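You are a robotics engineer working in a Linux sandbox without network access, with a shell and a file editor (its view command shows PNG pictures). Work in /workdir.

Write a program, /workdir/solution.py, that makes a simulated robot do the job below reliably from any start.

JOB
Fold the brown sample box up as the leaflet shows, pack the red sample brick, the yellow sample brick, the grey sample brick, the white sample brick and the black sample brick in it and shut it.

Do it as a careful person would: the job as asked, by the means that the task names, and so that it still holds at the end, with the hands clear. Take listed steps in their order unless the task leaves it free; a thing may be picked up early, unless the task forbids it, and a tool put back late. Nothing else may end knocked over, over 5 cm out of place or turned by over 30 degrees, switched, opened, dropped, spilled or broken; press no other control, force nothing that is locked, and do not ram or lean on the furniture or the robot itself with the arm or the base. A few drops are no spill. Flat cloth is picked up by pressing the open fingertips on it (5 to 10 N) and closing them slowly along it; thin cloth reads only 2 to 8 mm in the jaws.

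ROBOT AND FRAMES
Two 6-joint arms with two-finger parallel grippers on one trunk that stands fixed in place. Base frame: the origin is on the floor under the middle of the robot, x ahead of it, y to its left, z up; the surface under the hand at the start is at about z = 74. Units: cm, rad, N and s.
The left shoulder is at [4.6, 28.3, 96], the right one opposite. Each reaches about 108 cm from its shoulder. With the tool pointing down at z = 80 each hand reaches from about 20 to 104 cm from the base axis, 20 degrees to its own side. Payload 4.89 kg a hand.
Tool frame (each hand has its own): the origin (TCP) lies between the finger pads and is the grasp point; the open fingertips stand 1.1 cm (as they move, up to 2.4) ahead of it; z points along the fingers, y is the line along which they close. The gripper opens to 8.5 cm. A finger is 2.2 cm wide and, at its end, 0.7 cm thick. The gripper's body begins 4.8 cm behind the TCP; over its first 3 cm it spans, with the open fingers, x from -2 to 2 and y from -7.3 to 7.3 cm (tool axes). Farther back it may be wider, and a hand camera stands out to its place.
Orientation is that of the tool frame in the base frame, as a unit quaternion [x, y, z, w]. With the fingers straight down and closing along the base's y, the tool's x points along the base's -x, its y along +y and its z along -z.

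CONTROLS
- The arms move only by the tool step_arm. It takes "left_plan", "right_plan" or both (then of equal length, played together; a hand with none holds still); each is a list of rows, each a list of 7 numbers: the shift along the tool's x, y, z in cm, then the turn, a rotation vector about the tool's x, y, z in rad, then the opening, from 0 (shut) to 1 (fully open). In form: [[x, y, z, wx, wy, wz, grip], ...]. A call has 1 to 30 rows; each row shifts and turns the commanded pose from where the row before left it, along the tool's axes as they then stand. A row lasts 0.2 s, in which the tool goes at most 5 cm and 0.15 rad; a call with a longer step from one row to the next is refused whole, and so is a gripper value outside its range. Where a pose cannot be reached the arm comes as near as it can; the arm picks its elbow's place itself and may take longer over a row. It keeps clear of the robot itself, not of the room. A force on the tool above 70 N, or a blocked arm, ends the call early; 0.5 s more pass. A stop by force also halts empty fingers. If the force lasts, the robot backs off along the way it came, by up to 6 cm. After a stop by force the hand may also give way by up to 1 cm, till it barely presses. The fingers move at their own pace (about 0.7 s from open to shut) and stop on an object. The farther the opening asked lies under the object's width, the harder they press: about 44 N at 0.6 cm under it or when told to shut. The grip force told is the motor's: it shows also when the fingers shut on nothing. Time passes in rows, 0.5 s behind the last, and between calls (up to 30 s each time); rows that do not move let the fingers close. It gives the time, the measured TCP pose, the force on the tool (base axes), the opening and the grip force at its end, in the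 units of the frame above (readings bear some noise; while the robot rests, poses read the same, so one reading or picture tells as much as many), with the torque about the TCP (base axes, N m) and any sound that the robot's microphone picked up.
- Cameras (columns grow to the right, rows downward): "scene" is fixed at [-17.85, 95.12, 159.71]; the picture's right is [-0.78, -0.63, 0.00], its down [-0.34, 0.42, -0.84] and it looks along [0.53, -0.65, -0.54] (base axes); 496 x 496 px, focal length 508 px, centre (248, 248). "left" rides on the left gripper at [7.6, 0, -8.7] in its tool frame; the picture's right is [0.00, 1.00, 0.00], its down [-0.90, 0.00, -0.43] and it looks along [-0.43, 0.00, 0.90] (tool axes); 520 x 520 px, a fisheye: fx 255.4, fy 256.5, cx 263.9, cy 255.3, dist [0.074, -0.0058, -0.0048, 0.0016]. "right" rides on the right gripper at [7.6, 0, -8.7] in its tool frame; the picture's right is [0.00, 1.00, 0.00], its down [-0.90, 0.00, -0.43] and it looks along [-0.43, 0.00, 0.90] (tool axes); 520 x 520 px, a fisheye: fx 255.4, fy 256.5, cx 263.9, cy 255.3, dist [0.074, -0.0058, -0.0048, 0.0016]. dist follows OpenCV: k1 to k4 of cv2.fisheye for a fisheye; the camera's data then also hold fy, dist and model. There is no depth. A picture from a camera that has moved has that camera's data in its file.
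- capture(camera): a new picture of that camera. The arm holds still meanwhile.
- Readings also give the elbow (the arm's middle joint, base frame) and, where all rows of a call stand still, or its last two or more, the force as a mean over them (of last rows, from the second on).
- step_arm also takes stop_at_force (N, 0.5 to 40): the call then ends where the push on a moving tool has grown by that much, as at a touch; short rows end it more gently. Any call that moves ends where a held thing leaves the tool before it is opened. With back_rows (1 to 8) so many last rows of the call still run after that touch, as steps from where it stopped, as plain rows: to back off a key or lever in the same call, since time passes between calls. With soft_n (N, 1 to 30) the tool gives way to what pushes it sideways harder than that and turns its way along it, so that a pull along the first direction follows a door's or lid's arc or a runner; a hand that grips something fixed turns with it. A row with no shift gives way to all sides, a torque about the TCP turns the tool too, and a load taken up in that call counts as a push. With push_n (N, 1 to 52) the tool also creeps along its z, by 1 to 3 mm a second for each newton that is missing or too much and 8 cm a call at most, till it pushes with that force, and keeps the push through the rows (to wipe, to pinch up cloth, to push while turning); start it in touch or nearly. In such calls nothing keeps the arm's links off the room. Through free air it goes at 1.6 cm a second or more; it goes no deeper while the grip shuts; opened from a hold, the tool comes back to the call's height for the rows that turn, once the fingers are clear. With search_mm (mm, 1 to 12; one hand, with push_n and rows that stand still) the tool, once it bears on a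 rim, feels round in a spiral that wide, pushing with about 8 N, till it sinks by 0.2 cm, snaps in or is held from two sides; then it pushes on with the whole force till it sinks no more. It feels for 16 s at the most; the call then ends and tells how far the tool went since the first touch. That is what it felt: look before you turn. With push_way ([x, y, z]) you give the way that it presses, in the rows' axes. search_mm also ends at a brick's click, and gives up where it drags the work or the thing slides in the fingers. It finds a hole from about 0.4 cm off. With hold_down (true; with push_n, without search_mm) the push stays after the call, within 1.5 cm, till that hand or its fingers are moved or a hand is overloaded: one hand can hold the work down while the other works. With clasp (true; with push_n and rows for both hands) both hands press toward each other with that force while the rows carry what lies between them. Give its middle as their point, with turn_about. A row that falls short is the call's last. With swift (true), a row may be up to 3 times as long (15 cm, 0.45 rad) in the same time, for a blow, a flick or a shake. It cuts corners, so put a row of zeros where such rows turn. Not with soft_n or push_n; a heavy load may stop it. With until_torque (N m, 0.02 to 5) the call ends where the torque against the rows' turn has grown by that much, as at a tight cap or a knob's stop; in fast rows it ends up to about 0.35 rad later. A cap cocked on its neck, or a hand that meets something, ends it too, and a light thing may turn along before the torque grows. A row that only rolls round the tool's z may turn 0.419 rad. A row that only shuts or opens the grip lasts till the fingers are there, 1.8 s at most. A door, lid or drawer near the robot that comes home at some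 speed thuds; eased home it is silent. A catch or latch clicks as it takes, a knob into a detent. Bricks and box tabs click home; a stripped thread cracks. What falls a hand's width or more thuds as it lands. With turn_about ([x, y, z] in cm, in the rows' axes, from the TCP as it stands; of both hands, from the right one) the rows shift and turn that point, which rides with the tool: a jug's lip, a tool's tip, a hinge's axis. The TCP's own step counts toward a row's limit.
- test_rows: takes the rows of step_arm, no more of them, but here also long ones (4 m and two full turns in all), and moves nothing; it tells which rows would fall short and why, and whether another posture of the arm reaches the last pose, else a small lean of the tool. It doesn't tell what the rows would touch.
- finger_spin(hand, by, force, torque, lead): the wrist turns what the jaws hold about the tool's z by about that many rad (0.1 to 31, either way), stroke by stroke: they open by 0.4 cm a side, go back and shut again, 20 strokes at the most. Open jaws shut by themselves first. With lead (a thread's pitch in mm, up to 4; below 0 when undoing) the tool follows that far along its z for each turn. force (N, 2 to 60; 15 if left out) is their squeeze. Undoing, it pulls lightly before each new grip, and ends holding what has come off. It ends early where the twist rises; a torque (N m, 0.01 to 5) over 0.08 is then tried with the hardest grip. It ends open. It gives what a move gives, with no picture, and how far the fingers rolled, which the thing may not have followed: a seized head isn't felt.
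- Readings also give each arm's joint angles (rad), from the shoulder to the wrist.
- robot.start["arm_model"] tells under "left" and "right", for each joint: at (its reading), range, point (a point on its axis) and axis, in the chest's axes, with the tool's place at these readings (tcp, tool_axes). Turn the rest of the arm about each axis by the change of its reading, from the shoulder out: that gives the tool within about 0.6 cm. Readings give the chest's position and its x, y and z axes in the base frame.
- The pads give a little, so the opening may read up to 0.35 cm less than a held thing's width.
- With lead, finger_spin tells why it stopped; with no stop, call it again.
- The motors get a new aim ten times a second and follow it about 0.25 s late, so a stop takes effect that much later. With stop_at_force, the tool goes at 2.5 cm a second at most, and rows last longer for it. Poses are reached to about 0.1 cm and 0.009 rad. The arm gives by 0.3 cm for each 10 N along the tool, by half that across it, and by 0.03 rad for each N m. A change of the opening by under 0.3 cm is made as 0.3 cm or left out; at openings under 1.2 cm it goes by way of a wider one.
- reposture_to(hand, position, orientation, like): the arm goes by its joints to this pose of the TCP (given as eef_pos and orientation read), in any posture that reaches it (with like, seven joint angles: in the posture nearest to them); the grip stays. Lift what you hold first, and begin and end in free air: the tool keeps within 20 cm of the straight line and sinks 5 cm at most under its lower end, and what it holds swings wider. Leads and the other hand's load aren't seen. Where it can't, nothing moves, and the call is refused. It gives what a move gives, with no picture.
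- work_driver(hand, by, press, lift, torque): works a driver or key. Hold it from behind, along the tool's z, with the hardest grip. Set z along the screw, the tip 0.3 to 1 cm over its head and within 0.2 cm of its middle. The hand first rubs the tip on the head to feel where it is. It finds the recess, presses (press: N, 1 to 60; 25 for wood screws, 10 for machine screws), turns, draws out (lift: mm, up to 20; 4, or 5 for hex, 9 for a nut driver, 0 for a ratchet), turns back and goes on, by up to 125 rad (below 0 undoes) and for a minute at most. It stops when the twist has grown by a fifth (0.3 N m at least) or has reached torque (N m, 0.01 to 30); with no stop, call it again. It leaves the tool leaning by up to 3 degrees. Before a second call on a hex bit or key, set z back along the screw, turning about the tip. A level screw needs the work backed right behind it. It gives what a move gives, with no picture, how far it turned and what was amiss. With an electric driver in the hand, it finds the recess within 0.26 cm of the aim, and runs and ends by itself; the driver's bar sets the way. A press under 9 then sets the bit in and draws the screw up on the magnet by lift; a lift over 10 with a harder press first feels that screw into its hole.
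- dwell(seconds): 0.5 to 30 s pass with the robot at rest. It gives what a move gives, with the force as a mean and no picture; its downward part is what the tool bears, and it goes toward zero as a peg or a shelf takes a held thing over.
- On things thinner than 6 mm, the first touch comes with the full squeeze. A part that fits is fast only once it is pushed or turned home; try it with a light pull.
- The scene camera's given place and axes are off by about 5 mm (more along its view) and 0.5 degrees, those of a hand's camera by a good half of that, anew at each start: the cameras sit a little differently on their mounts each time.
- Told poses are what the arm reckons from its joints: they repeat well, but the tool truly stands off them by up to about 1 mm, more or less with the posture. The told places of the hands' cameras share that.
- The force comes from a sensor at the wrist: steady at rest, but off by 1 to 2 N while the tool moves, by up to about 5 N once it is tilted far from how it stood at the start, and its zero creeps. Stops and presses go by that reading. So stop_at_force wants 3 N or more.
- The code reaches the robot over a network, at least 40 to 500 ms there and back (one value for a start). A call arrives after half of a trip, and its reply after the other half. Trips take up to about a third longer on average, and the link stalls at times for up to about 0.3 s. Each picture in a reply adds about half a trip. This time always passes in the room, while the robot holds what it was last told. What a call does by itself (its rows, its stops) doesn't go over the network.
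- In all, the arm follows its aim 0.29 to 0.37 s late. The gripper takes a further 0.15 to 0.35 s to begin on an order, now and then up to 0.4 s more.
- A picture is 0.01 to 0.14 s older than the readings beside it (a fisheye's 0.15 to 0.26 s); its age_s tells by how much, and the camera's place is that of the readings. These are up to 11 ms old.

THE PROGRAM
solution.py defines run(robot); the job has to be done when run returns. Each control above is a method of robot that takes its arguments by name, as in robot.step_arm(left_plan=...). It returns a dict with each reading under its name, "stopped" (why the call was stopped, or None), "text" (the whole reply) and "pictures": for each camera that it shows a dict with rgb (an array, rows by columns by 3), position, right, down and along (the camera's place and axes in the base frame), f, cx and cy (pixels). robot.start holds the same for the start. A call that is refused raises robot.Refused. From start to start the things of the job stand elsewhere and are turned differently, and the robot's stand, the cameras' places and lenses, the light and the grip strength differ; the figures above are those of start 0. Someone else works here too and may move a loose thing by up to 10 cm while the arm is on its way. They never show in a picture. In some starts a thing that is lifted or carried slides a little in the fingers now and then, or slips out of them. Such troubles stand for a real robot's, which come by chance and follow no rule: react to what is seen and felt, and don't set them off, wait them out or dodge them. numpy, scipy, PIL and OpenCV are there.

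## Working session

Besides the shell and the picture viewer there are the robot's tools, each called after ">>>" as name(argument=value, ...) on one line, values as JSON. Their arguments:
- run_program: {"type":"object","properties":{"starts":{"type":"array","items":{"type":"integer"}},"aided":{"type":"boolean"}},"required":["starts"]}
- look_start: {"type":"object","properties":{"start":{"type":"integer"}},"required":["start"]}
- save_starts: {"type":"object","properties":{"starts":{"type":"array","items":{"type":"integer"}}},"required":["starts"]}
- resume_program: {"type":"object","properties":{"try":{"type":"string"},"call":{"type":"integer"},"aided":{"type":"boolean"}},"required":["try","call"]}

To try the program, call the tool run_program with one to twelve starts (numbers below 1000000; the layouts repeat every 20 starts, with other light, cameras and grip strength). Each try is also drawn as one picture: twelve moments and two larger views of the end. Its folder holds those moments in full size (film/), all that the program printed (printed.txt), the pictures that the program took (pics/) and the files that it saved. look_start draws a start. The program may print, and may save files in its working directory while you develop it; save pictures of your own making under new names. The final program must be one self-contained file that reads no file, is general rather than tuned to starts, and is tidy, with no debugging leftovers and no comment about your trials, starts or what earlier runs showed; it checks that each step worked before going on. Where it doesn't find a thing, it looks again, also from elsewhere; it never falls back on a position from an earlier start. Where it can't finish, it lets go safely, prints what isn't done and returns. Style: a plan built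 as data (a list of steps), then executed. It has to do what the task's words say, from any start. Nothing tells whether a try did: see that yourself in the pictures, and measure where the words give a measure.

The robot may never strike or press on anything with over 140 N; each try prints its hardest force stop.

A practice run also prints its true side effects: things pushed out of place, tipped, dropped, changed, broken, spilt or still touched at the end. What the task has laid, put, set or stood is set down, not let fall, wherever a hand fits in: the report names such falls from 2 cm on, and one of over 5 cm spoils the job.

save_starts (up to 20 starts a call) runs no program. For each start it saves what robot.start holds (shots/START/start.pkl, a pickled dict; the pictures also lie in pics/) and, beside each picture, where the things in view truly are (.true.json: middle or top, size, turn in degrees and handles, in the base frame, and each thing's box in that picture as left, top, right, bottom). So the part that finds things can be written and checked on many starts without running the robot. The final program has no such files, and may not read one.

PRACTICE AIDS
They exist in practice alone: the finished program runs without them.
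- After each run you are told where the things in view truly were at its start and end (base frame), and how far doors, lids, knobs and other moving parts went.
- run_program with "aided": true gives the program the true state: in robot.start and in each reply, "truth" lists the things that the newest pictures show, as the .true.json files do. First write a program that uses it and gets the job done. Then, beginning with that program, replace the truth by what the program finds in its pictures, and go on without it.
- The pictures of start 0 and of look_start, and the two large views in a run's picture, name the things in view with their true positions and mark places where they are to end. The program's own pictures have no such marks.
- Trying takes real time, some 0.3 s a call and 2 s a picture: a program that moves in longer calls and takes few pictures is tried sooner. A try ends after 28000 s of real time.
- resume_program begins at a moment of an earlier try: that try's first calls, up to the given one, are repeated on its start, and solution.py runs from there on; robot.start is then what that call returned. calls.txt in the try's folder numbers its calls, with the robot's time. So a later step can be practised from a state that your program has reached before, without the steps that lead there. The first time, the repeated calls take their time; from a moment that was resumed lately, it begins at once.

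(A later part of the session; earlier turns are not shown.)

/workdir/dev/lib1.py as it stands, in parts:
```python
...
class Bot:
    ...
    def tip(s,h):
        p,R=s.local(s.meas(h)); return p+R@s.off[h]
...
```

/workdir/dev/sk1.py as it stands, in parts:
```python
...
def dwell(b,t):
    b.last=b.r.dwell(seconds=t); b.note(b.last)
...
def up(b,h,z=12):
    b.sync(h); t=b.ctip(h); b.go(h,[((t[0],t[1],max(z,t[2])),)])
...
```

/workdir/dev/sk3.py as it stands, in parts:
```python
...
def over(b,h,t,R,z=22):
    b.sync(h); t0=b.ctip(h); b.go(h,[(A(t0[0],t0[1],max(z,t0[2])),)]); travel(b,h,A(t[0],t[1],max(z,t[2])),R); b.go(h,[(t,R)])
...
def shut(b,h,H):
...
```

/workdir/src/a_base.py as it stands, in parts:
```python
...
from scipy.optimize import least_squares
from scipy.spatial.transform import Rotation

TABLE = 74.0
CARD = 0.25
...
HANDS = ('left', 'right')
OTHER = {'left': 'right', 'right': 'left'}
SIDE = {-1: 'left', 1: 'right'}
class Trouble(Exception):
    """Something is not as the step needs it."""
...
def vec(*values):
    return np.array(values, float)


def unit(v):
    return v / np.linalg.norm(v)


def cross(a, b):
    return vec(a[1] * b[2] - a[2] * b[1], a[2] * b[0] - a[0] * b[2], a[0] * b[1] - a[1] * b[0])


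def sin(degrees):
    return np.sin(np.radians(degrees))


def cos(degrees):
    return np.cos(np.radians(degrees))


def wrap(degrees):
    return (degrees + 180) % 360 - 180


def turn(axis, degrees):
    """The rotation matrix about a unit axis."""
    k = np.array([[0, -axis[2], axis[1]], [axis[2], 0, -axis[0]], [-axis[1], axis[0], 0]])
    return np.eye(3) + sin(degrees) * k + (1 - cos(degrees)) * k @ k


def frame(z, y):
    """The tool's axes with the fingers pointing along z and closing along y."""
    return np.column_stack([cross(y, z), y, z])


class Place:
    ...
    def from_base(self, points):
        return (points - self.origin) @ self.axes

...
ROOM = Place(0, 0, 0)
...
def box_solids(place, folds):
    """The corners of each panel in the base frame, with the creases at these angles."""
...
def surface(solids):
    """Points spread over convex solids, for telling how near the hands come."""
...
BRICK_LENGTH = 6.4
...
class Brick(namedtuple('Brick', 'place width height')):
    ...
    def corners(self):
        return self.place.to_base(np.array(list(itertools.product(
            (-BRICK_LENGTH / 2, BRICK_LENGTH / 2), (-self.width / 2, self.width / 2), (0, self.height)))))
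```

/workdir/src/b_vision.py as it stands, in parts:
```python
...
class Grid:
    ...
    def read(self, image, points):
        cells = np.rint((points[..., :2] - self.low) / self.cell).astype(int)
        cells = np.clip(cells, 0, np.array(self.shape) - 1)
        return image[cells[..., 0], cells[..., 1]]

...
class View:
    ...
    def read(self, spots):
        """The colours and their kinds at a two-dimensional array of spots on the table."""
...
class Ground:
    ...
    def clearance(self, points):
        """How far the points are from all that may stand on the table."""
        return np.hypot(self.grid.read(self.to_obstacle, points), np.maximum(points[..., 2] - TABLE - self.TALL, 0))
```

```bash
cd /workdir; cat runs/*/printed.txt | grep TEXT | sed 's/[0-9][0-9.]*/N/g' | sort | uniq -c | sort -rn | cut -c1-260 | head -20; for r in 029 030; do echo == $r; cut -c1-200 runs/${r}_start3/printed.txt | sed 's/Wt=[0-9]* //;s/Iw=[0-9]* //;s/[LR][BF]e=[0-9]* //g;s/Fw=[0-9]* //;s/[LR]s=[0-9]* //g' | head -24; done; ls runs/030_start3; grep -n "def run" -A12 runs/030_start3/*.py | tail -14
```

```text
      5    TEXT stopped in row N (right hand): the held thing left the tool; the commanded pose is now the measured one
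      5    TEXT right hand out of reach, approached as far as the arm can: row N (row N: joint N at its end (N is at the shoulder); short by N cm and N rad)
      2    TEXT stopped in row N (right hand): the force on the tool changed by as much as was asked; the commanded pose now lies on the row's line, as far along as the tool got
      2    TEXT right hand out of reach, approached as far as the arm can: row N (row N: the arm would meet the other arm; short by N cm and N rad)
      1    TEXT stopped in row N (left hand): the held thing left the tool; the commanded pose is now the measured one
      1    TEXT stopped in row N (left hand): the force on the tool changed by as much as was asked; the commanded pose now lies on the row's line, as far along as the tool got
      1    TEXT heard: click, click
== 029
571s/20 in r:[ 8.5  17.68  8.7 ] F[ 4.8 -5.1 -1.2] w5.08 Rw=108 Lid=-1 box=[-0.2  0.1  0.1],-149,t0
   TEXT stopped in row 9 (right hand): the held thing left the tool; the commanded pose is now the measured one
574s/31 at top r:[ 5.85 17.44  9.05] F[ 2.5 -4.  -1.6] w2.2 Rw=146 Lid=-1 box=[-0.4  0.2  0.1],-148,t0
578s/43 free r:[15.8  18.08 10.87] F[ 1.8 -4.7 -1.5] w6.2 Rw=82 Bw=37 box=[-0.3  0.2  0.1],-148,t0
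586s/59 clamp r:[-0.06 23.37 12.78] F[ 1.  -1.1  0.3] w0.33 Fl=-1 Lid=-1 Rw=81 box=[-0.3  0.2  0.1],-148,t0
591s/72 turned r:[ 0.04 20.31 12.73] F[4.5 0.  6. ] w0.36 Fl=113 Lid=3 Rw=81 Lw=86 box=[-0.3  0.2  0.1],-148,t0
597s/88 free r:[ 2.93 25.19 17.89] F[ 1.1 -1.5 -0.3] w3.0 Fl=57 Rw=81 box=[-0.3  0.2  0.1],-148,t0
602s/97 in r:[-0.03 21.01 11.33] F[0.1 0.3 1.7] w5.04 Fl=117 Lid=2 Rw=81 Lw=86 box=[-0.3  0.2  0.1],-148,t0
604s/108 at top r:[-0.04 18.82  9.75] F[ 1.1 -0.4  1. ] w1.4 Fl=164 Rw=81 Lw=86 box=[-0.3  0.2  0.1],-148,t0
609s/120 free r:[ 1.52 26.   17.06] F[ 0.3 -2.4 -0.4] w6.24 Fl=90 Lid=-1 Rw=81 box=[-0.3  0.2  0.1],-148,t0
619s/130 block l:[ 0.01 -8.4   1.56] F[-2.1 -2.6  1.4] w7.05 Fl=90 Lid=-1 Rw=81 box=[-0.3  0.2  0.1],-148,t0
630s/140 behind r:[-0.07 21.55  5.07] F[-1.4 -0.1  0.6] w6.99 Lid=-1 Fl=90 Rw=81 Lw=86 Bw=37 box=[-0.3  0.2  0.1],-148,t0
632s/145 upright r:[ 0.01  8.32 11.79] F[-1.5  1.7 -0.1] w7.05 l:[ 0.01 -8.42  1.57] F[-2.5 -2.9  1.4] w7.05 Lid=6 Fl=90 Rw=81 Bw=88 Lw=86 box=[-0.3  0.2  0.1],-148,t0
636s/153 a60 r:[-0.01  3.83 12.42] F[-1.6  2.5  0.9] w7.05 Lid=28 Fl=90 Rw=81 Lw=86 Bw=91 box=[-0.2 -0.1  0.1],-150,t0
638s/159 a40 r:[-0.08  1.1  11.66] F[ 1.4 13.6 14.6] w7.44 Lid=42 Fl=90 Rw=77 Lw=86 Bw=91 box=[-0.2 -0.2  0.3],-150,t1
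640s/167 a27 r:[-0.26  0.75 11.9 ] F[-0.8  7.5  6.6] w7.28 Lid=42 Fl=90 Lw=86 Rw=76 Bw=91 box=[-0.2 -0.4  0.4],-150,t2
   TEXT stopped in row 5 (left hand): the held thing left the tool; the commanded pose is now the measured one
648s/183 free r:[-0.24  0.63 18.77] F[-0.6  1.   0.6] w7.05 Fl=90 Lid=19 Lw=86 Rw=76 box=[-0.3 -0.3  0.1],-150,t0
== 030
571s/25 in r:[ 8.45 17.68  8.68] F[ 5.1 -4.4 -0.8] w5.08 Rw=110 box=[-0.2  0.1  0.1],-149,t0
   TEXT stopped in row 8 (right hand): the held thing left the tool; the commanded pose is now the measured one
582s/52 at top r:[ 5.86 17.52  8.93] F[ 3.4 -4.6 -1.8] w1.79 Rw=152 Lid=-1 box=[-0.4  0.2  0.1],-148,t0
586s/63 free r:[15.8  18.05 10.9 ] F[ 1.8 -4.9 -1.4] w6.24 Rw=90 box=[-0.4  0.2  0.1],-148,t0
595s/85 clamp r:[-0.05 23.47 12.84] F[ 1.1 -1.5 -0.3] w0.33 Fl=-1 Lid=-1 Rw=90 box=[-0.3  0.2  0.1],-148,t0
599s/99 turned r:[ 0.11 20.31 12.72] F[ 4.3 -3.   2.6] w0.33 Fl=113 Lid=3 Rw=90 box=[-0.4  0.2  0.1],-148,t0
606s/118 free r:[ 2.98 25.31 17.93] F[ 0.8 -1.8 -0.1] w3.0 Fl=57 Rw=90 box=[-0.3  0.2  0.1],-148,t0
610s/129 in r:[-0.01 21.03 11.29] F[ 0.2 -1.9  0. ] w5.01 Fl=57 Rw=90 box=[-0.3  0.2  0.1],-148,t0
619s/153 at top r:[ 0.06 19.36  9.94] F[1.3 8.9 7.2] w3.93 Fl=70 Lid=-4 Rw=90 box=[-0.3 -0.2  0.1],-148,t0
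624s/167 free r:[ 1.53 26.06 17.07] F[ 0.4 -1.7  0. ] w6.28 Fl=57 Lid=-1 box=[-0.3  0.1  0.1],-149,t0
635s/178 block l:[ 0.01 -8.43  1.58] F[-2.2 -2.9  1.6] w7.05 Fl=57 Lid=-1 Rw=90 box=[-0.3  0.1  0.1],-149,t0
646s/188 behind r:[-0.   21.53  5.18] F[-1.7  0.1  0.7] w7.09 Lid=-1 Fl=57 Rw=90 Lw=86 box=[-0.3  0.1  0.1],-149,t0
648s/194 upright r:[ 0.09  8.31 11.81] F[-1.8  1.9  0.2] w7.09 l:[ 0.01 -8.42  1.58] F[-2.7 -3.2  1.2] w7.05 Lid=6 Fl=57 Rw=90 Bw=87 Lw=86 box=[-0.3  0.1  0.1],-149,t0
651s/202 a60 r:[-0.04  3.81 12.44] F[-1.   3.6  1.7] w7.09 Lid=28 Fl=57 Rw=90 Lw=86 Bw=91 box=[-0.1 -0.   0.1],-150,t0
654s/209 a40 r:[-0.02  0.73 11.23] F[-0.   2.6  1.4] w7.09 Lid=48 Fl=57 Rw=90 Lw=88 Bw=91 box=[-0.1 -0.   0.1],-150,t0
657s/216 a27 r:[ 0.04 -1.1   9.65] F[0.2 1.5 1.7] w7.12 Lid=62 Fl=57 Rw=90 Lw=88 Bw=91 box=[-0.1 -0.   0.1],-150,t0
660s/225 a17 r:[ 0.04 -2.22  8.08] F[-0.4  0.3  1.6] w7.09 Lid=72 Fl=57 Rw=90 Lw=88 Bw=91 box=[-0.1 -0.   0.1],-150,t0
662s/232 a8 r:[ 0.05 -3.05  6.48] F[0.2 1.3 2. ] w7.09 Fl=57 Lid=81 Rw=90 Lw=88 Bw=91 box=[-0.1 -0.   0.1],-150,t0
664s/238 a0 r:[-0.11 -3.17  6.05] F[-0.8 -0.7  3.1] w7.05 Fl=48 Lid=84 Rw=90 Lw=88 Bw=90 box=[-0.1 -0.   0.1],-150,t0
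672s/253 free r:[ 0.07 -3.25 19.95] F[ 0.   0.2 -0.5] w6.99 Fl=48 Lid=48 Rw=90 Lw=86 box=[-0.1 -0.   0.1],-150,t0
calls.txt
film
film.png
pics
printed.txt
solution.py
406:def run(robot):
407-    b=Bot(robot); rebase(b,(47,-11),-150)
408-    h='right'; H='left'; b.use(H,0); b.off[H]=A(0,0,2.4); RH=frame(-Z,-V); G=A(0,-7.07,1.2)
409-    phase2(b,h,Fold(38,1,55,1),1.85,True)
410-    f=Fold(38,0,60,1); phase1(b,h,f,115); phase2(b,h,f,1.2)
411-    letgo(b,H); block(b,H,1); b.log('block',H,cam='left')
412-    shut(b,h,H)
```

```bash
cd /workdir; cat > src/c_motion.py <<'E'

# ------------------------------------------------------------------------------------ moving

OPEN = 8.5
LENS = vec(7.6, 0, -8.7)
Pose = namedtuple('Pose', 'p R width')


def tip_depth(width):
    """How far the fingertips stand ahead of the TCP; the fingers swing on an arc."""
    return 2.43 - 5.715 * (1 - np.sqrt(1 - ((width / 2 - 0.6) / 5.715) ** 2))


def pose(tip, R, width, finger=0):
    """The pose that puts a fingertip's inner edge (finger -1 or 1, along the tool's y) or their middle at tip."""
    return Pose(tip - R @ vec(0, finger * width / 2, tip_depth(width)), R, width)


def tip_of(at):
    return at.p + at.R[:, 2] * tip_depth(min(at.width, OPEN))


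def shifted(at, shift):
    return at._replace(p=at.p + shift)


def opened(at, width):
    return at._replace(width=width)


def rotation_between(a, b):
    return Rotation.from_matrix(a.R.T @ b.R).as_rotvec()


class Arm:
    """One arm's kinematics, elbow up, and its bulk as spheres."""

    JOINTS = [0, 1, 3, 4, 5, 6]

    def __init__(self, model, start):
        chest, origin = np.array(start['chest axes'], float).T, vec(*start['chest position'])
        self.rest, self.limits = np.array(model['at'])[self.JOINTS], np.array(model['range'])[self.JOINTS]
        self.points = np.array(model['point'])[self.JOINTS] @ chest.T + origin
        self.axes = np.array([unit(a) for a in np.array(model['axis'])[self.JOINTS]]) @ chest.T
        self.p = chest @ model['tcp'] + origin
        self.R = Rotation.from_matrix(chest @ np.array(model['tool_axes']).T).as_matrix()
        self.hand_length = (self.p - self.points[4]) @ self.R[:, 2]
        wrist, normal = self.wrist(self), self.axes[1]
        self.offset, self.drop = (wrist - self.points[0]) @ normal, (wrist - self.points[3]) @ self.axes[4]
        self.sense = np.sign(cross(normal, self.R[:, 2]) @ self.axes[4])
        self.links = np.diff(self.points[1:4], axis=0)
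        self.lengths = [np.linalg.norm(cross(link, normal)) for link in self.links]

    def wrist(self, at):
        return at.p - self.hand_length * at.R[:, 2]

    def forward(self, joints):
        """The TCP's position, the tool's axes and a point on each joint's axis."""
        R, shift, points = np.eye(3), np.zeros(3), []
        for point, axis, change in zip(self.points, self.axes, np.degrees(joints - self.rest)):
            points.append(R @ point + shift)
            R = R @ turn(axis, change)
            shift = points[-1] - R @ point
        return R @ self.p + shift, R @ self.R, points

    def inverse(self, at):
        """The joint angles for a pose, or None."""
        z, reach = at.R[:, 2], self.wrist(at) - self.points[0]
        level = reach * vec(1, 1, 0)
        if level @ level < (abs(self.offset) + 3) ** 2:
            return None
        normal = unit(self.offset * level + np.sqrt(level @ level - self.offset ** 2) * cross(Z, level))
        pitch = self.sense * unit(cross(normal, z))
        span = reach - self.drop * pitch
        span -= normal * (span @ normal)
        upper, lower = self.lengths
        bend = (upper ** 2 + span @ span - lower ** 2) / (2 * upper * np.linalg.norm(span))
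        if abs(bend) >= 1:
            return None
        elbow = upper * turn(normal, -np.degrees(np.arccos(bend))) @ unit(span)
        R, joints = np.eye(3), []
        for axis, old, new in zip(self.axes, (self.axes[1], *self.links, self.axes[4], self.R[:, 2], self.R[:, 0]),
                                  (normal, elbow, span - elbow, pitch, z, at.R[:, 0])):
            k, old = R @ axis, R @ old
            joints.append(np.arctan2(k @ cross(old, new), old @ new - (k @ old) * (k @ new)))
            R = R @ turn(axis, np.degrees(joints[-1]))
        middle = self.limits.mean(1)
        return middle + np.radians(wrap(np.degrees(self.rest + joints - middle)))

    def slack(self, joints):
        """How many radians the joints are from their ends, or the wrist from lying straight."""
        return min(*(joints - self.limits[:, 0]), *(self.limits[:, 1] - joints), joints[4] - 0.15)

    def spheres(self, at, joints):
        """Rows of (x, y, z, radius) that fill the arm."""
        _, shoulder, elbow, first, second, _ = points = self.forward(joints)[2]
        wrist, outer = self.wrist(at), elbow + 0.95 * (shoulder - points[0])
        return chain((shoulder, outer, 5.5, 11), (outer, elbow, 6, 4), (elbow, first, 4.2, 13),
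                     (first - 0.2 * (second - first), second, 4.2, 5), (second - 0.2 * (wrist - second), wrist, 4.2, 5))


def chain(*rods):
    return np.vstack([np.column_stack([np.linspace(a, b, count), np.full(count, radius)])
                      for a, b, radius, count in rods])


HAND_SPHERES = chain(((0, 0, -26), (0, 0, -11), 4.2, 6), ((0, -3, -7), (0, 3, -7), 2.4, 3),
                     ((8, 0, -9), (-4.5, 0, -11), 2.6, 6))


def hand_spheres(at):
    half, depth = at.width / 2, tip_depth(min(at.width, OPEN))
    fingers = [(x, side * y, z, radius) for side in (-1, 1) for x, y, z, radius in (
        (-0.55, half + 0.35, depth - 0.55, 0.55), (0.55, half + 0.35, depth - 0.55, 0.55),
        (0, half + 0.4, depth - 2, 1.0), (0, half + 1.5, depth - 4.3, 1.7), (0, half / 4 + 4.2, -5.5, 2))]
    spheres = np.vstack([HAND_SPHERES, fingers])
    spheres[:, :3] = at.p + spheres[:, :3] @ at.R.T
    return spheres


class Scene:
    """What is known of the things on the table."""

    def __init__(self):
        self.box, self.folds, self.bricks, self.ground = None, {}, {}, None

    def solids(self):
        return box_solids(self.box, self.folds) if self.box else []

    def raised_points(self):
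        """Points on all of the box and the loose bricks that stands up from the table."""
        solids = self.solids() + [brick.corners() for brick in self.bricks.values()]
        points = surface(solids) if solids else np.zeros((0, 3))
        return points[points[:, 2] > TABLE + 0.6]


class Hands:
    """Moves the hands through poses that are given in the box's frame, unless another place is named."""

    def __init__(self, robot, scene):
        self.robot, self.scene, self.reading = robot, scene, robot.start
        self.arms = {hand: Arm(robot.start['arm_model'][hand], robot.start) for hand in HANDS}
        self.aims = {hand: self.measured(hand) for hand in HANDS}
        self.heard = ''

    def measured(self, hand):
        return Pose(vec(*self.reading[hand + '_eef_pos']),
                    Rotation.from_quat(self.reading[hand + '_orientation']).as_matrix(), self.opening(hand))

    def opening(self, hand):
        return self.reading[hand + '_opening']

    def settle(self, hand):
        """Goes on from where the hand truly is."""
        self.aims[hand] = opened(self.measured(hand), self.aims[hand].width)

    def to_base(self, at, place=None):
        place = place or self.scene.box
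        return Pose(place.to_base(at.p), place.axes @ at.R, at.width)

    def to_box(self, at):
        return Pose(self.scene.box.from_base(at.p), self.scene.box.axes.T @ at.R, at.width)

    def aim(self, hand):
        return self.to_box(self.aims[hand])

    def felt_tip(self, hand):
        return tip_of(self.to_box(self.measured(hand)))

    def move(self, hand, poses, step=4.5, place=None, **options):
        return self.play({hand: [self.to_base(at, place) for at in poses]}, step, **options)

    def move_both(self, paths, step):
        self.play({hand: [self.to_base(at) for at in poses] for hand, poses in paths.items()}, step)

    def shift(self, hand, shifts, step=4.5, **options):
        """Moves by each of the shifts from where the hand is aimed now."""
        return self.move(hand, [shifted(self.aim(hand), shift) for shift in shifts], step, **options)

    def grip(self, hand, width, rows=4):
        self.play({hand: [opened(self.aims[hand], width)] * rows}, 1)

    def push(self, hand, force, poses, **options):
        """Goes through the poses while the hand creeps along the force to keep it up."""
        way, newtons = self.scene.box.axes @ unit(force), float(np.linalg.norm(force))
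        self.move(hand, poses, push_n=newtons, push_way=(self.aims[hand].R.T @ way).tolist(), **options)
        aim = self.aims[hand]
        give = 0.015 * newtons * (1 + abs(way @ aim.R[:, 2]))
        self.aims[hand] = shifted(aim, way * ((self.measured(hand).p - aim.p) @ way + give))

    def press(self, hand, force, rows, **options):
        self.push(hand, force, [self.aim(hand)] * rows, **options)

    def wait(self, seconds):
        self.reading = self.robot.dwell(seconds=seconds)

    def divide(self, paths, step):
        """Cuts the hands' paths into rows, in step with each other: a list of {hand: pose}."""
        rows, last = [], {hand: self.aims[hand] for hand in paths}
        for poses in zip(*paths.values()):
            goal = dict(zip(paths, poses))
            turns = {hand: rotation_between(last[hand], goal[hand]) for hand in paths}
            count = max(int(max(np.linalg.norm(goal[hand].p - last[hand].p) / step,
                                np.linalg.norm(turns[hand]) / 0.145) + 0.999) for hand in paths) or 1
            for part in np.arange(1, count + 1) / count:
                rows.append({hand: Pose(at.p + part * (goal[hand].p - at.p),
                                        at.R @ Rotation.from_rotvec(part * turns[hand]).as_matrix(), goal[hand].width)
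                             for hand, at in last.items()})
            last = goal
        return rows

    def play(self, paths, step, **options):
        """Plays paths of poses in the base frame. Tells whether a touch that was asked for ended them."""
        rows = self.divide(paths, step)
        while rows:
            batch, rows = rows[:30], rows[30:]
            plans = {}
            for hand in paths:
                poses = [self.aims[hand]] + [row[hand] for row in batch]
                plans[hand + '_plan'] = [[*map(float, a.R.T @ (b.p - a.p)), *map(float, rotation_between(a, b)),
                                          float(min(b.width / OPEN, 1))] for a, b in zip(poses, poses[1:])]
            self.reading = self.robot.step_arm(**plans, **options)
            self.aims.update(batch[-1])
            text = self.reading['text']
            self.heard += ' '.join(re.findall('heard.*', text))
            if not self.reading['stopped'] and 'out of reach' not in text:
                continue
            for hand in paths:
                self.settle(hand)
            if 'as much as was asked' in text:
                return True
            if 'left the tool' not in text:
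                raise Trouble('an arm was held up: ' + ' '.join(re.findall('.*(?:stopped|out of reach).*', text)))
            rows = batch[int(re.search(r'stopped in row (\d+)', text).group(1)):] + rows
            rows = self.divide({hand: [row[hand] for row in rows or batch[-1:]] for hand in paths}, 4.5)
        return False

    def rise(self, hand, height):
        """Lifts the fingertips straight up to a height over the table."""
        aim = self.aims[hand]
        if tip_of(aim)[2] < TABLE + height - 0.1:
            self.play({hand: [shifted(aim, Z * (TABLE + height - tip_of(aim)[2]))]}, 4.5)

    def reach(self, hand, goal, place=None, heights=(10, 17, 24, 32), room=0.8):
        """Goes up, across and down to a pose, as low over the things on the table as is safe."""
        goal, points = self.to_base(goal, place), self.scene.raised_points()
        for height, straight in itertools.product(heights, (True, False)):
            trial = self.rehearse(Hands.rise, hand, height)
            path = trial and trial.route(hand, goal, height, straight)
            trial = path and trial.rehearse(Hands.move, hand, path, 4.5, ROOM)
            if trial and trial.gap_to(points) > room:
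                self.rise(hand, height)
                self.settle(hand)
                self.move(hand, path, place=ROOM)
                self.settle(hand)
                self.move(hand, [goal], place=ROOM)
                return
        raise Trouble(f'the {hand} hand has no free way')

    def route(self, hand, goal, height, straight):
        """Poses to above the goal: the joints turn evenly, and with straight the tips keep to a line."""
        arm, start = self.arms[hand], self.aims[hand]
        goal = shifted(goal, Z * max(0, TABLE + height - tip_of(goal)[2]))
        first, last = arm.inverse(start), arm.inverse(goal)
        if first is None or last is None:
            return None
        path = []
        for part in np.linspace(0, 1, int(np.abs(last - first).max() / 0.125) + 2)[1:-1]:
            p, R, _ = arm.forward(first + part * (last - first))
            line = start.p + part * (goal.p - start.p)
            path.append(Pose(line if straight else vec(p[0], p[1], max(p[2], line[2])), R, goal.width))
        return path + [goal]

    def rehearse(self, skill, *arguments):
        """Goes through a skill in thought. Gives the rehearsal, or None if the arms can't do it."""
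        rehearsal = Rehearsal(self)
        try:
            skill(rehearsal, *arguments)
        except Trouble:
            return None
        return rehearsal

    def choose(self, skill, options, enough=0.0):
        """The first options that leave the arms enough room for a skill, or else those that leave the most."""
        best, most = None, -1
        for arguments in options:
            rehearsal = self.rehearse(skill, *arguments)
            if rehearsal and rehearsal.room > most:
                best, most = arguments, rehearsal.room
                if most >= enough:
                    break
        if best is None:
            raise Trouble(f'the arms have no room to {skill.__name__.replace("_", " ")}')
        return best

    def perform(self, skill, options, enough=0.0):
        arguments = self.choose(skill, options, enough)
        skill(self, *arguments)
        return arguments


class Rehearsal(Hands):
    """Hands that move only in thought, and keep the space that they sweep and the least room that is left."""

    def __init__(self, hands):
        self.arms, self.aims, self.scene = hands.arms, dict(hands.aims), copy.copy(hands.scene)
        self.scene.folds, self.scene.bricks = dict(self.scene.folds), dict(self.scene.bricks)
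        self.swept, self.room, self.bulks = [], np.inf, {}

    def measured(self, hand):
        return self.aims[hand]

    def opening(self, hand):
        return self.aims[hand].width

    def push(self, hand, force, poses, **options):
        self.move(hand, poses[-1:])

    def wait(self, seconds):
        pass

    def bulk(self, hand):
        at, arm = self.aims[hand], self.arms[hand]
        if self.bulks.get(hand, [None])[0] is not at:
            joints = arm.inverse(at)
            if joints is None:
                raise Trouble('out of reach')
            own = hand_spheres(at)
            self.bulks[hand] = at, own, np.vstack([own, arm.spheres(at, joints)]), arm.slack(joints)
        return self.bulks[hand][1:]

    def play(self, paths, step, **options):
        for row in self.divide(paths, 4.5):
            self.aims.update(row)
            for hand in row:
                own, whole, slack = self.bulk(hand)
                other = self.bulk(OTHER[hand])[1]
                self.swept.append(own)
                wrists = [self.arms[name].wrist(self.aims[name]) for name in HANDS]
                self.room = min(self.room, 20 * (slack - 0.06), np.linalg.norm(wrists[0] - wrists[1]) - 17,
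                                np.min(cdist(whole[:, :3], other[:, :3]) - whole[:, 3:] - other[:, 3]) - 0.5,
                                np.min(self.scene.ground.clearance(whole[:, :3]) - whole[:, 3]) - 1.5,
                                4 * (np.min((whole[:, 2] - whole[:, 3])[whole[:, 3] > 2]) - TABLE - 0.5))
                if self.room < 0:
                    raise Trouble('no room')
        return False

    def gap_to(self, points):
        """How near the hands came to any of the points."""
        if not len(points) or not self.swept:
            return np.inf
        spheres = np.vstack(self.swept)
        return np.min(cKDTree(points).query(spheres[:, :3])[0] - spheres[:, 3])

E
cat > src/d_skills.py <<'E'

# ------------------------------------------------------------------------------------ skills
# Each skill takes the hands, real or rehearsing, and works in the box's frame. A flip of 1 or -1
# chooses between the two ways round in which the jaws can stand.

MID = CARD / 2
FRONT_WALL_V = -7.07
WALL_HEIGHT = 5.0


def park(hands, hand):
    """Takes a hand out of the way, high up on its own side."""
    side = 1 if hand == 'left' else -1
    hands.reach(hand, pose(vec(44, 40 * side, 34), frame(-Z, V), hands.aims[hand].width), ROOM, heights=(24, 34))


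def hover(hands, hand, eye, roll):
    """Puts a hand's camera at a point over the table, looking down."""
    R = turn(Z, roll) @ frame(-Z, V)
    hands.reach(hand, Pose(eye - R @ LENS, R, hands.aims[hand].width), ROOM)
    hands.grip(hand, hands.aims[hand].width, 2)


def press_floor(hands, hand, spot, away, flip=1):
    """Holds the blank down with shut fingers that lean away from the working hand."""
    R = turn(cross(Z, away), 20) @ frame(-Z, flip * cross(-Z, away))
    hands.reach(hand, pose(spot + Z * 3, R, 0))
    hands.move(hand, [pose(spot + Z * 0.7, R, 0)])
    hands.press(hand, -22 * Z, 6, hold_down=True)


def pinch(hands, hand, point, across):
    """Takes hold of a standing wall from above."""
    at = pose(point, frame(-Z, across), 3.2)
    hands.reach(hand, shifted(at, Z * (WALL_HEIGHT + 1 - point[2])))
    if hands.move(hand, [shifted(at, Z * (WALL_HEIGHT - 1.2 - point[2]))], stop_at_force=8):
        raise Trouble('the fingers landed on the wall')
    hands.move(hand, [at] + [opened(at, 0)] * 4)


def pinch_side(hands, hand, side, flip=-1):
    pinch(hands, hand, vec(9.65 * side, 2, 0.8), flip * U)


def pinch_front(hands, hand):
    pinch(hands, hand, vec(0, FRONT_WALL_V, 1.2), -V)


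def let_go(hands, hand):
    """Opens a pinch and lifts the fingers off the wall."""
    hands.settle(hand)
    hands.grip(hand, 3.2, 3)
    hands.rise(hand, 10)


def carry(hands, hand, places):
    """Takes the pinched box through these places, just clear of the table, and sets it down at the last."""
    held, scene = hands.to_box(hands.measured(hand)), hands.scene
    lifted = shifted(opened(held, 0), 1.3 * Z)
    hands.move(hand, [lifted], step=1)
    hands.settle(hand)
    hands.move(hand, [hands.to_base(lifted, place) for place in places], step=2.5, place=ROOM)
    scene.box = places[-1]
    hands.move(hand, [opened(held, 0)], step=1)


def fold_side(hands, hand, side, v, flip):
    """Pries a side wall off the table by its edge, gets a finger under it and bends it over."""
    out, length = side * U, 4.6

    def on_wall(radius, angle, behind=0.0):
        return (vec(9.65 * side, v, MID) + out * (radius * cos(angle) + behind * sin(angle))
                + Z * (radius * sin(angle) - behind * cos(angle)))

    def finger_at(point, lean, width):
        return pose(point, turn(cross(Z, out), lean) @ frame(-Z, flip * out), width, flip)

    def finger():
        aim = hands.aim(hand)
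        return tip_of(aim) + aim.R[:, 1] * flip * aim.width / 2

    edge = on_wall(length, 0) * vec(1, 1, 0)
    hands.reach(hand, finger_at(edge + 0.6 * out + 3 * Z, 3, OPEN))
    hands.move(hand, [finger_at(edge + 0.6 * out + 0.3 * Z, 3, OPEN)])
    hands.press(hand, -4 * Z, 6)
    edge[2] = (hands.felt_tip(hand) + hands.aim(hand).R[:, 1] * flip * OPEN / 2)[2]
    hands.move(hand, [finger_at(edge + 0.05 * out - 0.05 * Z, 3, OPEN)], step=0.3)
    hands.press(hand, -15 * out, 5)
    start = finger() - on_wall(length, 0)
    hands.push(hand, -15 * out, [finger_at(start + on_wall(length, a), 3, OPEN) for a in range(4, 33, 4)])
    hands.settle(hand)
    hands.shift(hand, [1.5 * out])

    edge[2] += 0.15
    hands.move(hand, [finger_at(edge + shift, 12, 5) for shift in (0.8 * out + 1.5 * Z, 0.8 * out, 0)], step=1)
    hands.press(hand, -6 * out, 4)
    start = finger() - on_wall(length, 8)
    hands.push(hand, -6 * out, [finger_at(start + on_wall(length, 8 + a), 12 + 0.6 * a, 5) for a in range(4, 37, 4)])
    hands.settle(hand)

    angles = np.linspace(60, 155, 10)
    hands.move(hand, [finger_at(on_wall(3, a, MID), 33.6, 5) for a in angles], step=0.8)
    hands.wait(6)
    hands.move(hand, [finger_at(on_wall(3, a, MID), 33.6, 5) for a in angles[::-1] + 2], step=0.8)
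    hands.scene.folds[SIDE[side] + ' side'] = 84
    hands.rise(hand, 12)


def fold_ear(hands, hand, side, end, flip=-1):
    """Sweeps an ear (end -1 at the front, 1 at the back) in with one finger and pinches it to the side wall."""
    R, inner = frame(-Z, flip * U), -flip * side

    def behind_ear(angle):
        depth = (3.6 * sin(angle) - MID * cos(angle) - np.interp(angle, (100, 140), (0.3, 0))
                 - np.interp(angle, (80, 100), (0.9, 0)))
        along = 3.6 * cos(angle) + MID * sin(angle) + 1.1 * min(1, max(2 * sin(angle), (angle - 60) / 30))
        return vec(side * (9.65 - depth), end * (7.2 + along), 2.4)

    hands.reach(hand, pose(behind_ear(-20), R, 6, inner))
    hands.move(hand, [pose(behind_ear(a), R, 6, inner) for a in range(-10, 121, 10)], step=0.8)
    for angle, gap in ((135, 0.7), (150, 0.2), (160, 0)):
        point = behind_ear(angle)
        hands.move(hand, [pose(point, R, 9.65 - abs(point[0]) + MID + gap, inner)] * 2, step=0.8)
    hands.wait(5)
    hands.settle(hand)
    apart = pose(vec(10 * side, point[1], 2.4), R, 4, -inner)
    hands.move(hand, [apart] * 3 + [shifted(apart, 6 * Z)], step=1.2)
    hands.scene.folds[f'{SIDE[side]} {"back" if end > 0 else "front"} ear'] = 93


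def roll_front(hands, hand, holder):
    """Stands the front wall up and rolls the inner wall over the ears; the holder pinches the left side wall."""
    def finger_at(u, v, z, lean, width):
        return pose(vec(u, v, z), turn(U, lean) @ frame(-Z, -V), width, -1)

    def rolling(angle, u, lean, width=None):
        """The far finger behind the inner wall when that has turned through this angle."""
        def along(a):
            return vec(-cos(a), sin(a))

        normal = vec(sin(angle), cos(angle))
        point = vec(-7.4, MID) + 8.4 * along(angle) if angle <= 90 else (
            vec(-7.4, 4.875) + 0.65 * along(45 + angle / 2) + 3 * along(angle))
        point -= normal * (MID + max(0, 0.7 * normal @ vec(cos(lean), sin(lean))))
        return finger_at(u, *point, lean, (point[0] + 7.55) / cos(lean) if width is None else width)

    held = hands.aim(holder)
    hands.reach(hand, finger_at(-6, -21, 10, 42, 0))
    hands.move(holder, [pose(tip_of(held) + 3.2 * Z, turn(U, -4) @ held.R, 0)], step=1)
    hands.move(hand, [finger_at(-6, v, 0.9, 42, 0) for v in (-19.5, -16.4)])
    hands.move(holder, [held], step=1)
    for group in ([(a, -6, 42, 0) for a in (15, 22, 30)],
                  [(38, -6, 40, 1.5), (46, -5.5, 40, 3), (54, -4.5, 40, 4.6), (62, -3.5, 40, 4.6)],
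                  [(a, min(0, a / 8 - 11.25), 38, 4.6) for a in (70, 78, 86, 90, *range(100, 191, 10))],
                  [(205, 0, 33)] * 3, [(220, 0, 27)] * 3):
        hands.move(hand, [rolling(*stage) for stage in group], step=0.8)
    for lean, z in ((18, 2.6), (8, 1.6), (0, 0.55)):
        hands.move(hand, [finger_at(0, -7.55 + 3.5 * cos(lean), z, lean, 3.5)] * 2, step=0.8)
    for width in (2.6, 1.9, 1.3, 0.6):
        hands.move(hand, [finger_at(0, -7.55 + max(width, 0.9), 0.55, 0, width)] * 3, step=0.8)
    hands.wait(2)
    hands.settle(hand)
    for width in (1.4, 4):
        hands.move(hand, [pose(vec(0, FRONT_WALL_V, 0.65), frame(-Z, -V), width)] * 3)
    hands.scene.folds.update({'front wall': 89, 'wall top': 84, 'inner wall': 95})
    hands.rise(hand, 8)


def seat_front(hands, hand, u=0.0, newtons=15):
    """Presses on top of the front wall to click the tabs home. Gives the height at which the fingers end."""
    at = pose(vec(u, FRONT_WALL_V, WALL_HEIGHT + 1.5), frame(-Z, -V), 0)
    hands.reach(hand, at, heights=(8, 17))
    hands.move(hand, [at, shifted(at, -1.2 * Z)])
    hands.press(hand, -newtons * Z, 8)
    height = hands.felt_tip(hand)[2]
    hands.rise(hand, 10)
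    return height


def lid_frame(back, lid=0.0):
    """The middle of the lid's crease, the way along the lid, and the way that its inner face looks."""
    return (vec(0, 7.4 + 4.75 * cos(back), MID + 4.75 * sin(back)),
            vec(0, cos(back + lid), sin(back + lid)), vec(0, -sin(back + lid), cos(back + lid)))


def raise_back(hands, hand, holder, side):
    """Tips the tray, gets a finger under the lid's wing and stands the back wall up with the lid."""
    R = turn(V, 45 * side) @ frame(-Z, -U)

    def behind_lid(angle):
        crease, along, inward = lid_frame(angle)
        under = 1 + min(1, angle / 45)
        back = (1.25 + under) * cos(angle) + 1.2 * sin(angle)
        return pose(crease + 8.25 * along - back * inward + side * (13 - under) * U, R, 0)

    held = hands.aim(holder)
    hands.reach(hand, pose(vec(17 * side, 19, 10), R, 0))
    hands.move(holder, [pose(tip_of(held) + 1.9 * Z, turn(U, 9) @ held.R, 0)], step=1)
    hands.move(hand, [pose(vec(u * side, 20, 0.8), R, 0) for u in (16, 12)])
    hands.move(holder, [held], step=1)
    hands.move(hand, [behind_lid(a) for a in (*range(15, 86, 10), 92, 98)], step=1.5)
    hands.wait(3)
    hands.move(hand, [behind_lid(a) for a in (80, 65, 50, 35)] + [shifted(behind_lid(35), 6 * side * U)], step=2.5)
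    hands.scene.folds['back wall'] = 38


def brick_grip(place, flip, width, height):
    """The pose in the room that spans a brick's length."""
    return pose(vec(place.x, place.y, height), frame(-Z, flip * place.axes[:, 0]), width)


def take_brick(hands, hand, name, flip):
    brick = hands.scene.bricks.pop(name)
    low = brick_grip(brick.place, flip, BRICK_LENGTH, 0.45)
    hands.reach(hand, opened(shifted(low, (brick.height + 0.3) * Z), OPEN), ROOM)
    if hands.move(hand, [opened(low, OPEN)], place=ROOM, stop_at_force=8):
        raise Trouble(f'the fingers landed on something at the {name} brick')
    hands.grip(hand, BRICK_LENGTH - 1.2)


def set_brick(hands, hand, place, flip, floor, heights):
    """Carries the held brick to just above its place."""
    low = opened(brick_grip(place, flip, BRICK_LENGTH, 0.45 + floor), hands.aims[hand].width)
    hands.reach(hand, shifted(low, 2.6 * Z), ROOM, heights)
    return shifted(low, -0.3 * Z)


class Flange:
    """A wing (side -1 or 1) or the flap (side 0) of the raised lid, and a hand that comes at it aslant."""

    def __init__(self, folds, side, slant):
        crease, along, self.inward = lid_frame(folds['back wall'], folds.get('lid', 0))
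        if side:
            self.hinge, self.out, beside = crease + 9.22 * side * U + 8.6 * along, side * U, along
        else:
            self.hinge, self.out, beside = crease + 13.7 * along, along, U
        self.back = cos(slant) * beside + sin(slant) * self.out
        self.R, self.lead = frame(-self.back, self.inward), 1.1 * cos(slant)

    def clamped(self, angle, width, away=0.0):
        Q = turn(cross(self.out, self.inward), angle)
        return opened(pose(self.hinge + Q @ (2 * self.out + away * self.back), Q @ self.R, 0), width)

    def straddled(self, out, above, width):
        """One finger on either side of the lid, the upper one's corner this far out and above the crease."""
        return pose(self.hinge + (out + self.lead) * self.out + (above - width / 2) * self.inward, self.R, width)


def bend_flange(hands, hand, side, slant, peak):
    """Clamps a wing or the flap and turns it about its crease."""
    flange = Flange(hands.scene.folds, side, slant)
    hands.reach(hand, flange.clamped(0, 7.5, 4), heights=(22, 30), room=0)
    hands.move(hand, [flange.clamped(0, 7.5)] + [flange.clamped(0, 0)] * 4)
    hands.move(hand, [flange.clamped(a, 0) for a in np.linspace(0, peak, 17)[1:]])
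    hands.move(hand, [flange.clamped(a, 0) for a in np.linspace(peak, 75, 8)[1:]])
    hands.move(hand, [flange.clamped(75, 3)] * 3 + [flange.clamped(a, 3, 6) for a in (75, 50, 25)])
    hands.scene.folds[SIDE[side] + ' wing' if side else 'flap'] = 0.65 * (peak - 20)


def crimp_wing(hands, hand, side, slant, width):
    """Squeezes a bent wing down towards the lid, so that it springs back no farther than square."""
    flange = Flange(hands.scene.folds, side, slant)
    hands.reach(hand, shifted(flange.straddled(3.2, 2, 5), 2 * flange.back), heights=(0, 22, 30), room=0)
    hands.move(hand, [flange.straddled(out, above, 5) for out, above in (
        (3.2, 2), (1.7, 2.1), (0.7, 2.5), (0, 2.7), (-0.7, 2.8), (-1.4, 2.8))], step=1.5)
    hands.move(hand, [flange.straddled(*stage) for stage in [(-1.8, 2.9, 3.4)] * 2 + [(-2.3, 2.6, 3), (-2.8, 2.2, 2.6)]]
               + [flange.straddled(out, width - 0.2, width) for out in (-3.3, -3.8, -4.1, -4.1, -4.1)], step=1.5)
    hands.wait(6)
    clear = flange.straddled(3.5, 5, 6.2)
    hands.move(hand, [flange.straddled(-4.1, above, 6.2) for above in (4, 4, 5, 5)]
               + [clear, shifted(clear, 3 * flange.back)], step=1.5)
    hands.scene.folds[SIDE[side] + ' wing'] = 90


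def shut_lid(hands, hand, helper):
    """One hand brings the lid over and down; the helper keeps the box from sliding, then tucks the flap in.

    The lid's slope is its angle over the level: 90 upright, 0 shut. Gives the height at which the lid was felt.
    """
    span, back = 6.5, hands.scene.folds['back wall']

    def leaning(lean):
        return turn(U, lean) @ frame(-Z, -V)

    def behind_lid(wall, slope, radius, lean, gap=0.0):
        crease, along, inward = lid_frame(wall, 180 - slope - wall)
        jaws = vec(0, -cos(lean), sin(lean))
        point = crease + radius * along - (MID + gap + max(0, 0.7 * jaws @ inward)) * inward
        return pose(point - jaws * span / 2, leaning(-lean), span)

    def astride(slope):
        """One finger on the lid, the other behind the back wall."""
        crease, along, inward = lid_frame(86, 94 - slope)
        heel = vec(0, 7.85, 3.8)
        offset = crease - MID * inward - heel
        toe = offset + along * (np.sqrt((offset @ along) ** 2 - offset @ offset + span ** 2) - offset @ along)
        return pose(heel + toe / 2, leaning(-np.degrees(np.arctan2(toe[2], -toe[1]))), span)

    def tucking(slope, bend):
        """Shut fingers on the flap, above the front wall, when the flap is bent this far."""
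        crease, along, _ = lid_frame(86, 94 - slope)
        crease, hang = crease + 13.7 * along, slope + 90 - bend
        down, outward, jaws = vec(0, -sin(hang), -cos(hang)), vec(0, -cos(hang), sin(hang)), vec(0, cos(55), sin(55))
        radius = min(2.9, (crease[2] - 6.45) / cos(hang)) if hang < 57 else 2.9
        return pose(crease + radius * down + MID * outward + 0.7 * np.clip(4 * jaws @ outward, -1, 1) * jaws,
                    leaning(55), 0)

    def in_front(v, z):
        return pose(vec(0, v, z), leaning(55), 0)

    hands.reach(helper, in_front(-10, 3), heights=(12, 24))
    hands.move(helper, [in_front(-8, 3)])
    first = behind_lid(back - 5, 185 - back, 12, 50, 1)
    hands.reach(hand, shifted(first, 5 * V), heights=(22, 30), room=0)
    hands.move(hand, [first] + [behind_lid(wall, 180 - wall, 12 - 7 * part, 50 + 10 * part) for wall, part in zip(
        np.linspace(back, 90, 8), np.linspace(0, 1, 8))], step=1.5)
    hands.move(hand, [behind_lid(90, *stage) for stage in (
        (80, 5.2, 58), (70, 5.4, 55), (60, 5.6, 52), (50, 5.9, 48), (42, 6.1, 43))], step=1.5)
    hands.move(hand, [astride(slope) for slope in (35, 29, 24)], step=1.5)
    hands.move(helper, [in_front(-11, 4), in_front(-11, tip_of(tucking(22, 45))[2] + 1)]
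               + [tucking(22, bend) for bend in np.linspace(45, 108, 7)], step=1.5)
    for slopes in ((20, 18), (15, 12)):
        hands.move_both({hand: [astride(s) for s in slopes], helper: [tucking(s, 108) for s in slopes]}, 1.5)
    hands.move(helper, [in_front(-10, 6.5)], step=1.5)
    hands.move(hand, [astride(slope) for slope in (9, 6, 3, 1)], step=1.5)
    hands.wait(3)
    hands.move(hand, [shifted(astride(3), lift * Z + 0.3 * min(lift, 2) * V) for lift in (0.3, 0.7, 1.5, 3, 8)], step=1.5)
    hands.scene.folds.update({'back wall': 87, 'lid': 91, 'flap': 88})

E
python3 - <<'E'
import re
s=open('/workdir/src/a_base.py').read()
s=s.replace("from scipy.spatial.transform import Rotation","from scipy.spatial import cKDTree\nfrom scipy.spatial.distance import cdist\nfrom scipy.spatial.transform import Rotation")
open('/workdir/src/a_base.py','w').write(s)
E
cat > tmp/eq.py <<'E'
# compare ported shut geometry with the dev version
import numpy as np
old={}; exec(open('dev/lib1.py').read()+open('dev/sk1.py').read()+open('dev/sk2.py').read()+open('dev/sk3.py').read(),old)
for f in 'a_base b_vision c_motion d_skills'.split(): exec(open(f'src/{f}.py').read())
np.set_printoptions(precision=2,suppress=True)
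class Rec:
    def __init__(s): s.p=[]; s.scene=Scene(); s.scene.folds={'back wall':37}
    def reach(s,h,g,**k): s.p.append([g])
    def move(s,h,p,**k): s.p.append(p)
    def move_both(s,p,st): s.p+=list(p.values())
    def wait(s,t): pass
r=Rec(); shut_lid(r,'right','left')
def cmp(new,o): print(abs(tip_of(new)-o[0]).max().round(3),abs(new.R-o[1]).max().round(3),end=' | ')
cmp(r.p[3][0],old['closer'](32,148,12,50,-1,off=1)); cmp(r.p[3][-1],old['closer'](90,90,5,60,-1)); cmp(r.p[4][-1],old['closer'](90,42,6.1,43,-1)); cmp(r.p[5][-1],old['astride'](24,-1))
for k,ph in enumerate(np.linspace(45,108,7)): cmp(r.p[6][2+k],old['tucker'](22,ph,-1))
cmp(r.p[10][-1],old['tucker'](12,108,-1))
E
python3 tmp/eq.py
```

```text
0.0 0.0 | 0.0 0.0 | 0.0 0.0 | 0.0 0.0 | 0.0 0.0 | 0.0 0.0 | 0.0 0.0 | 0.0 0.0 | 0.0 0.0 | 0.0 0.0 | 0.0 0.0 | 0.0 0.0 | 
```

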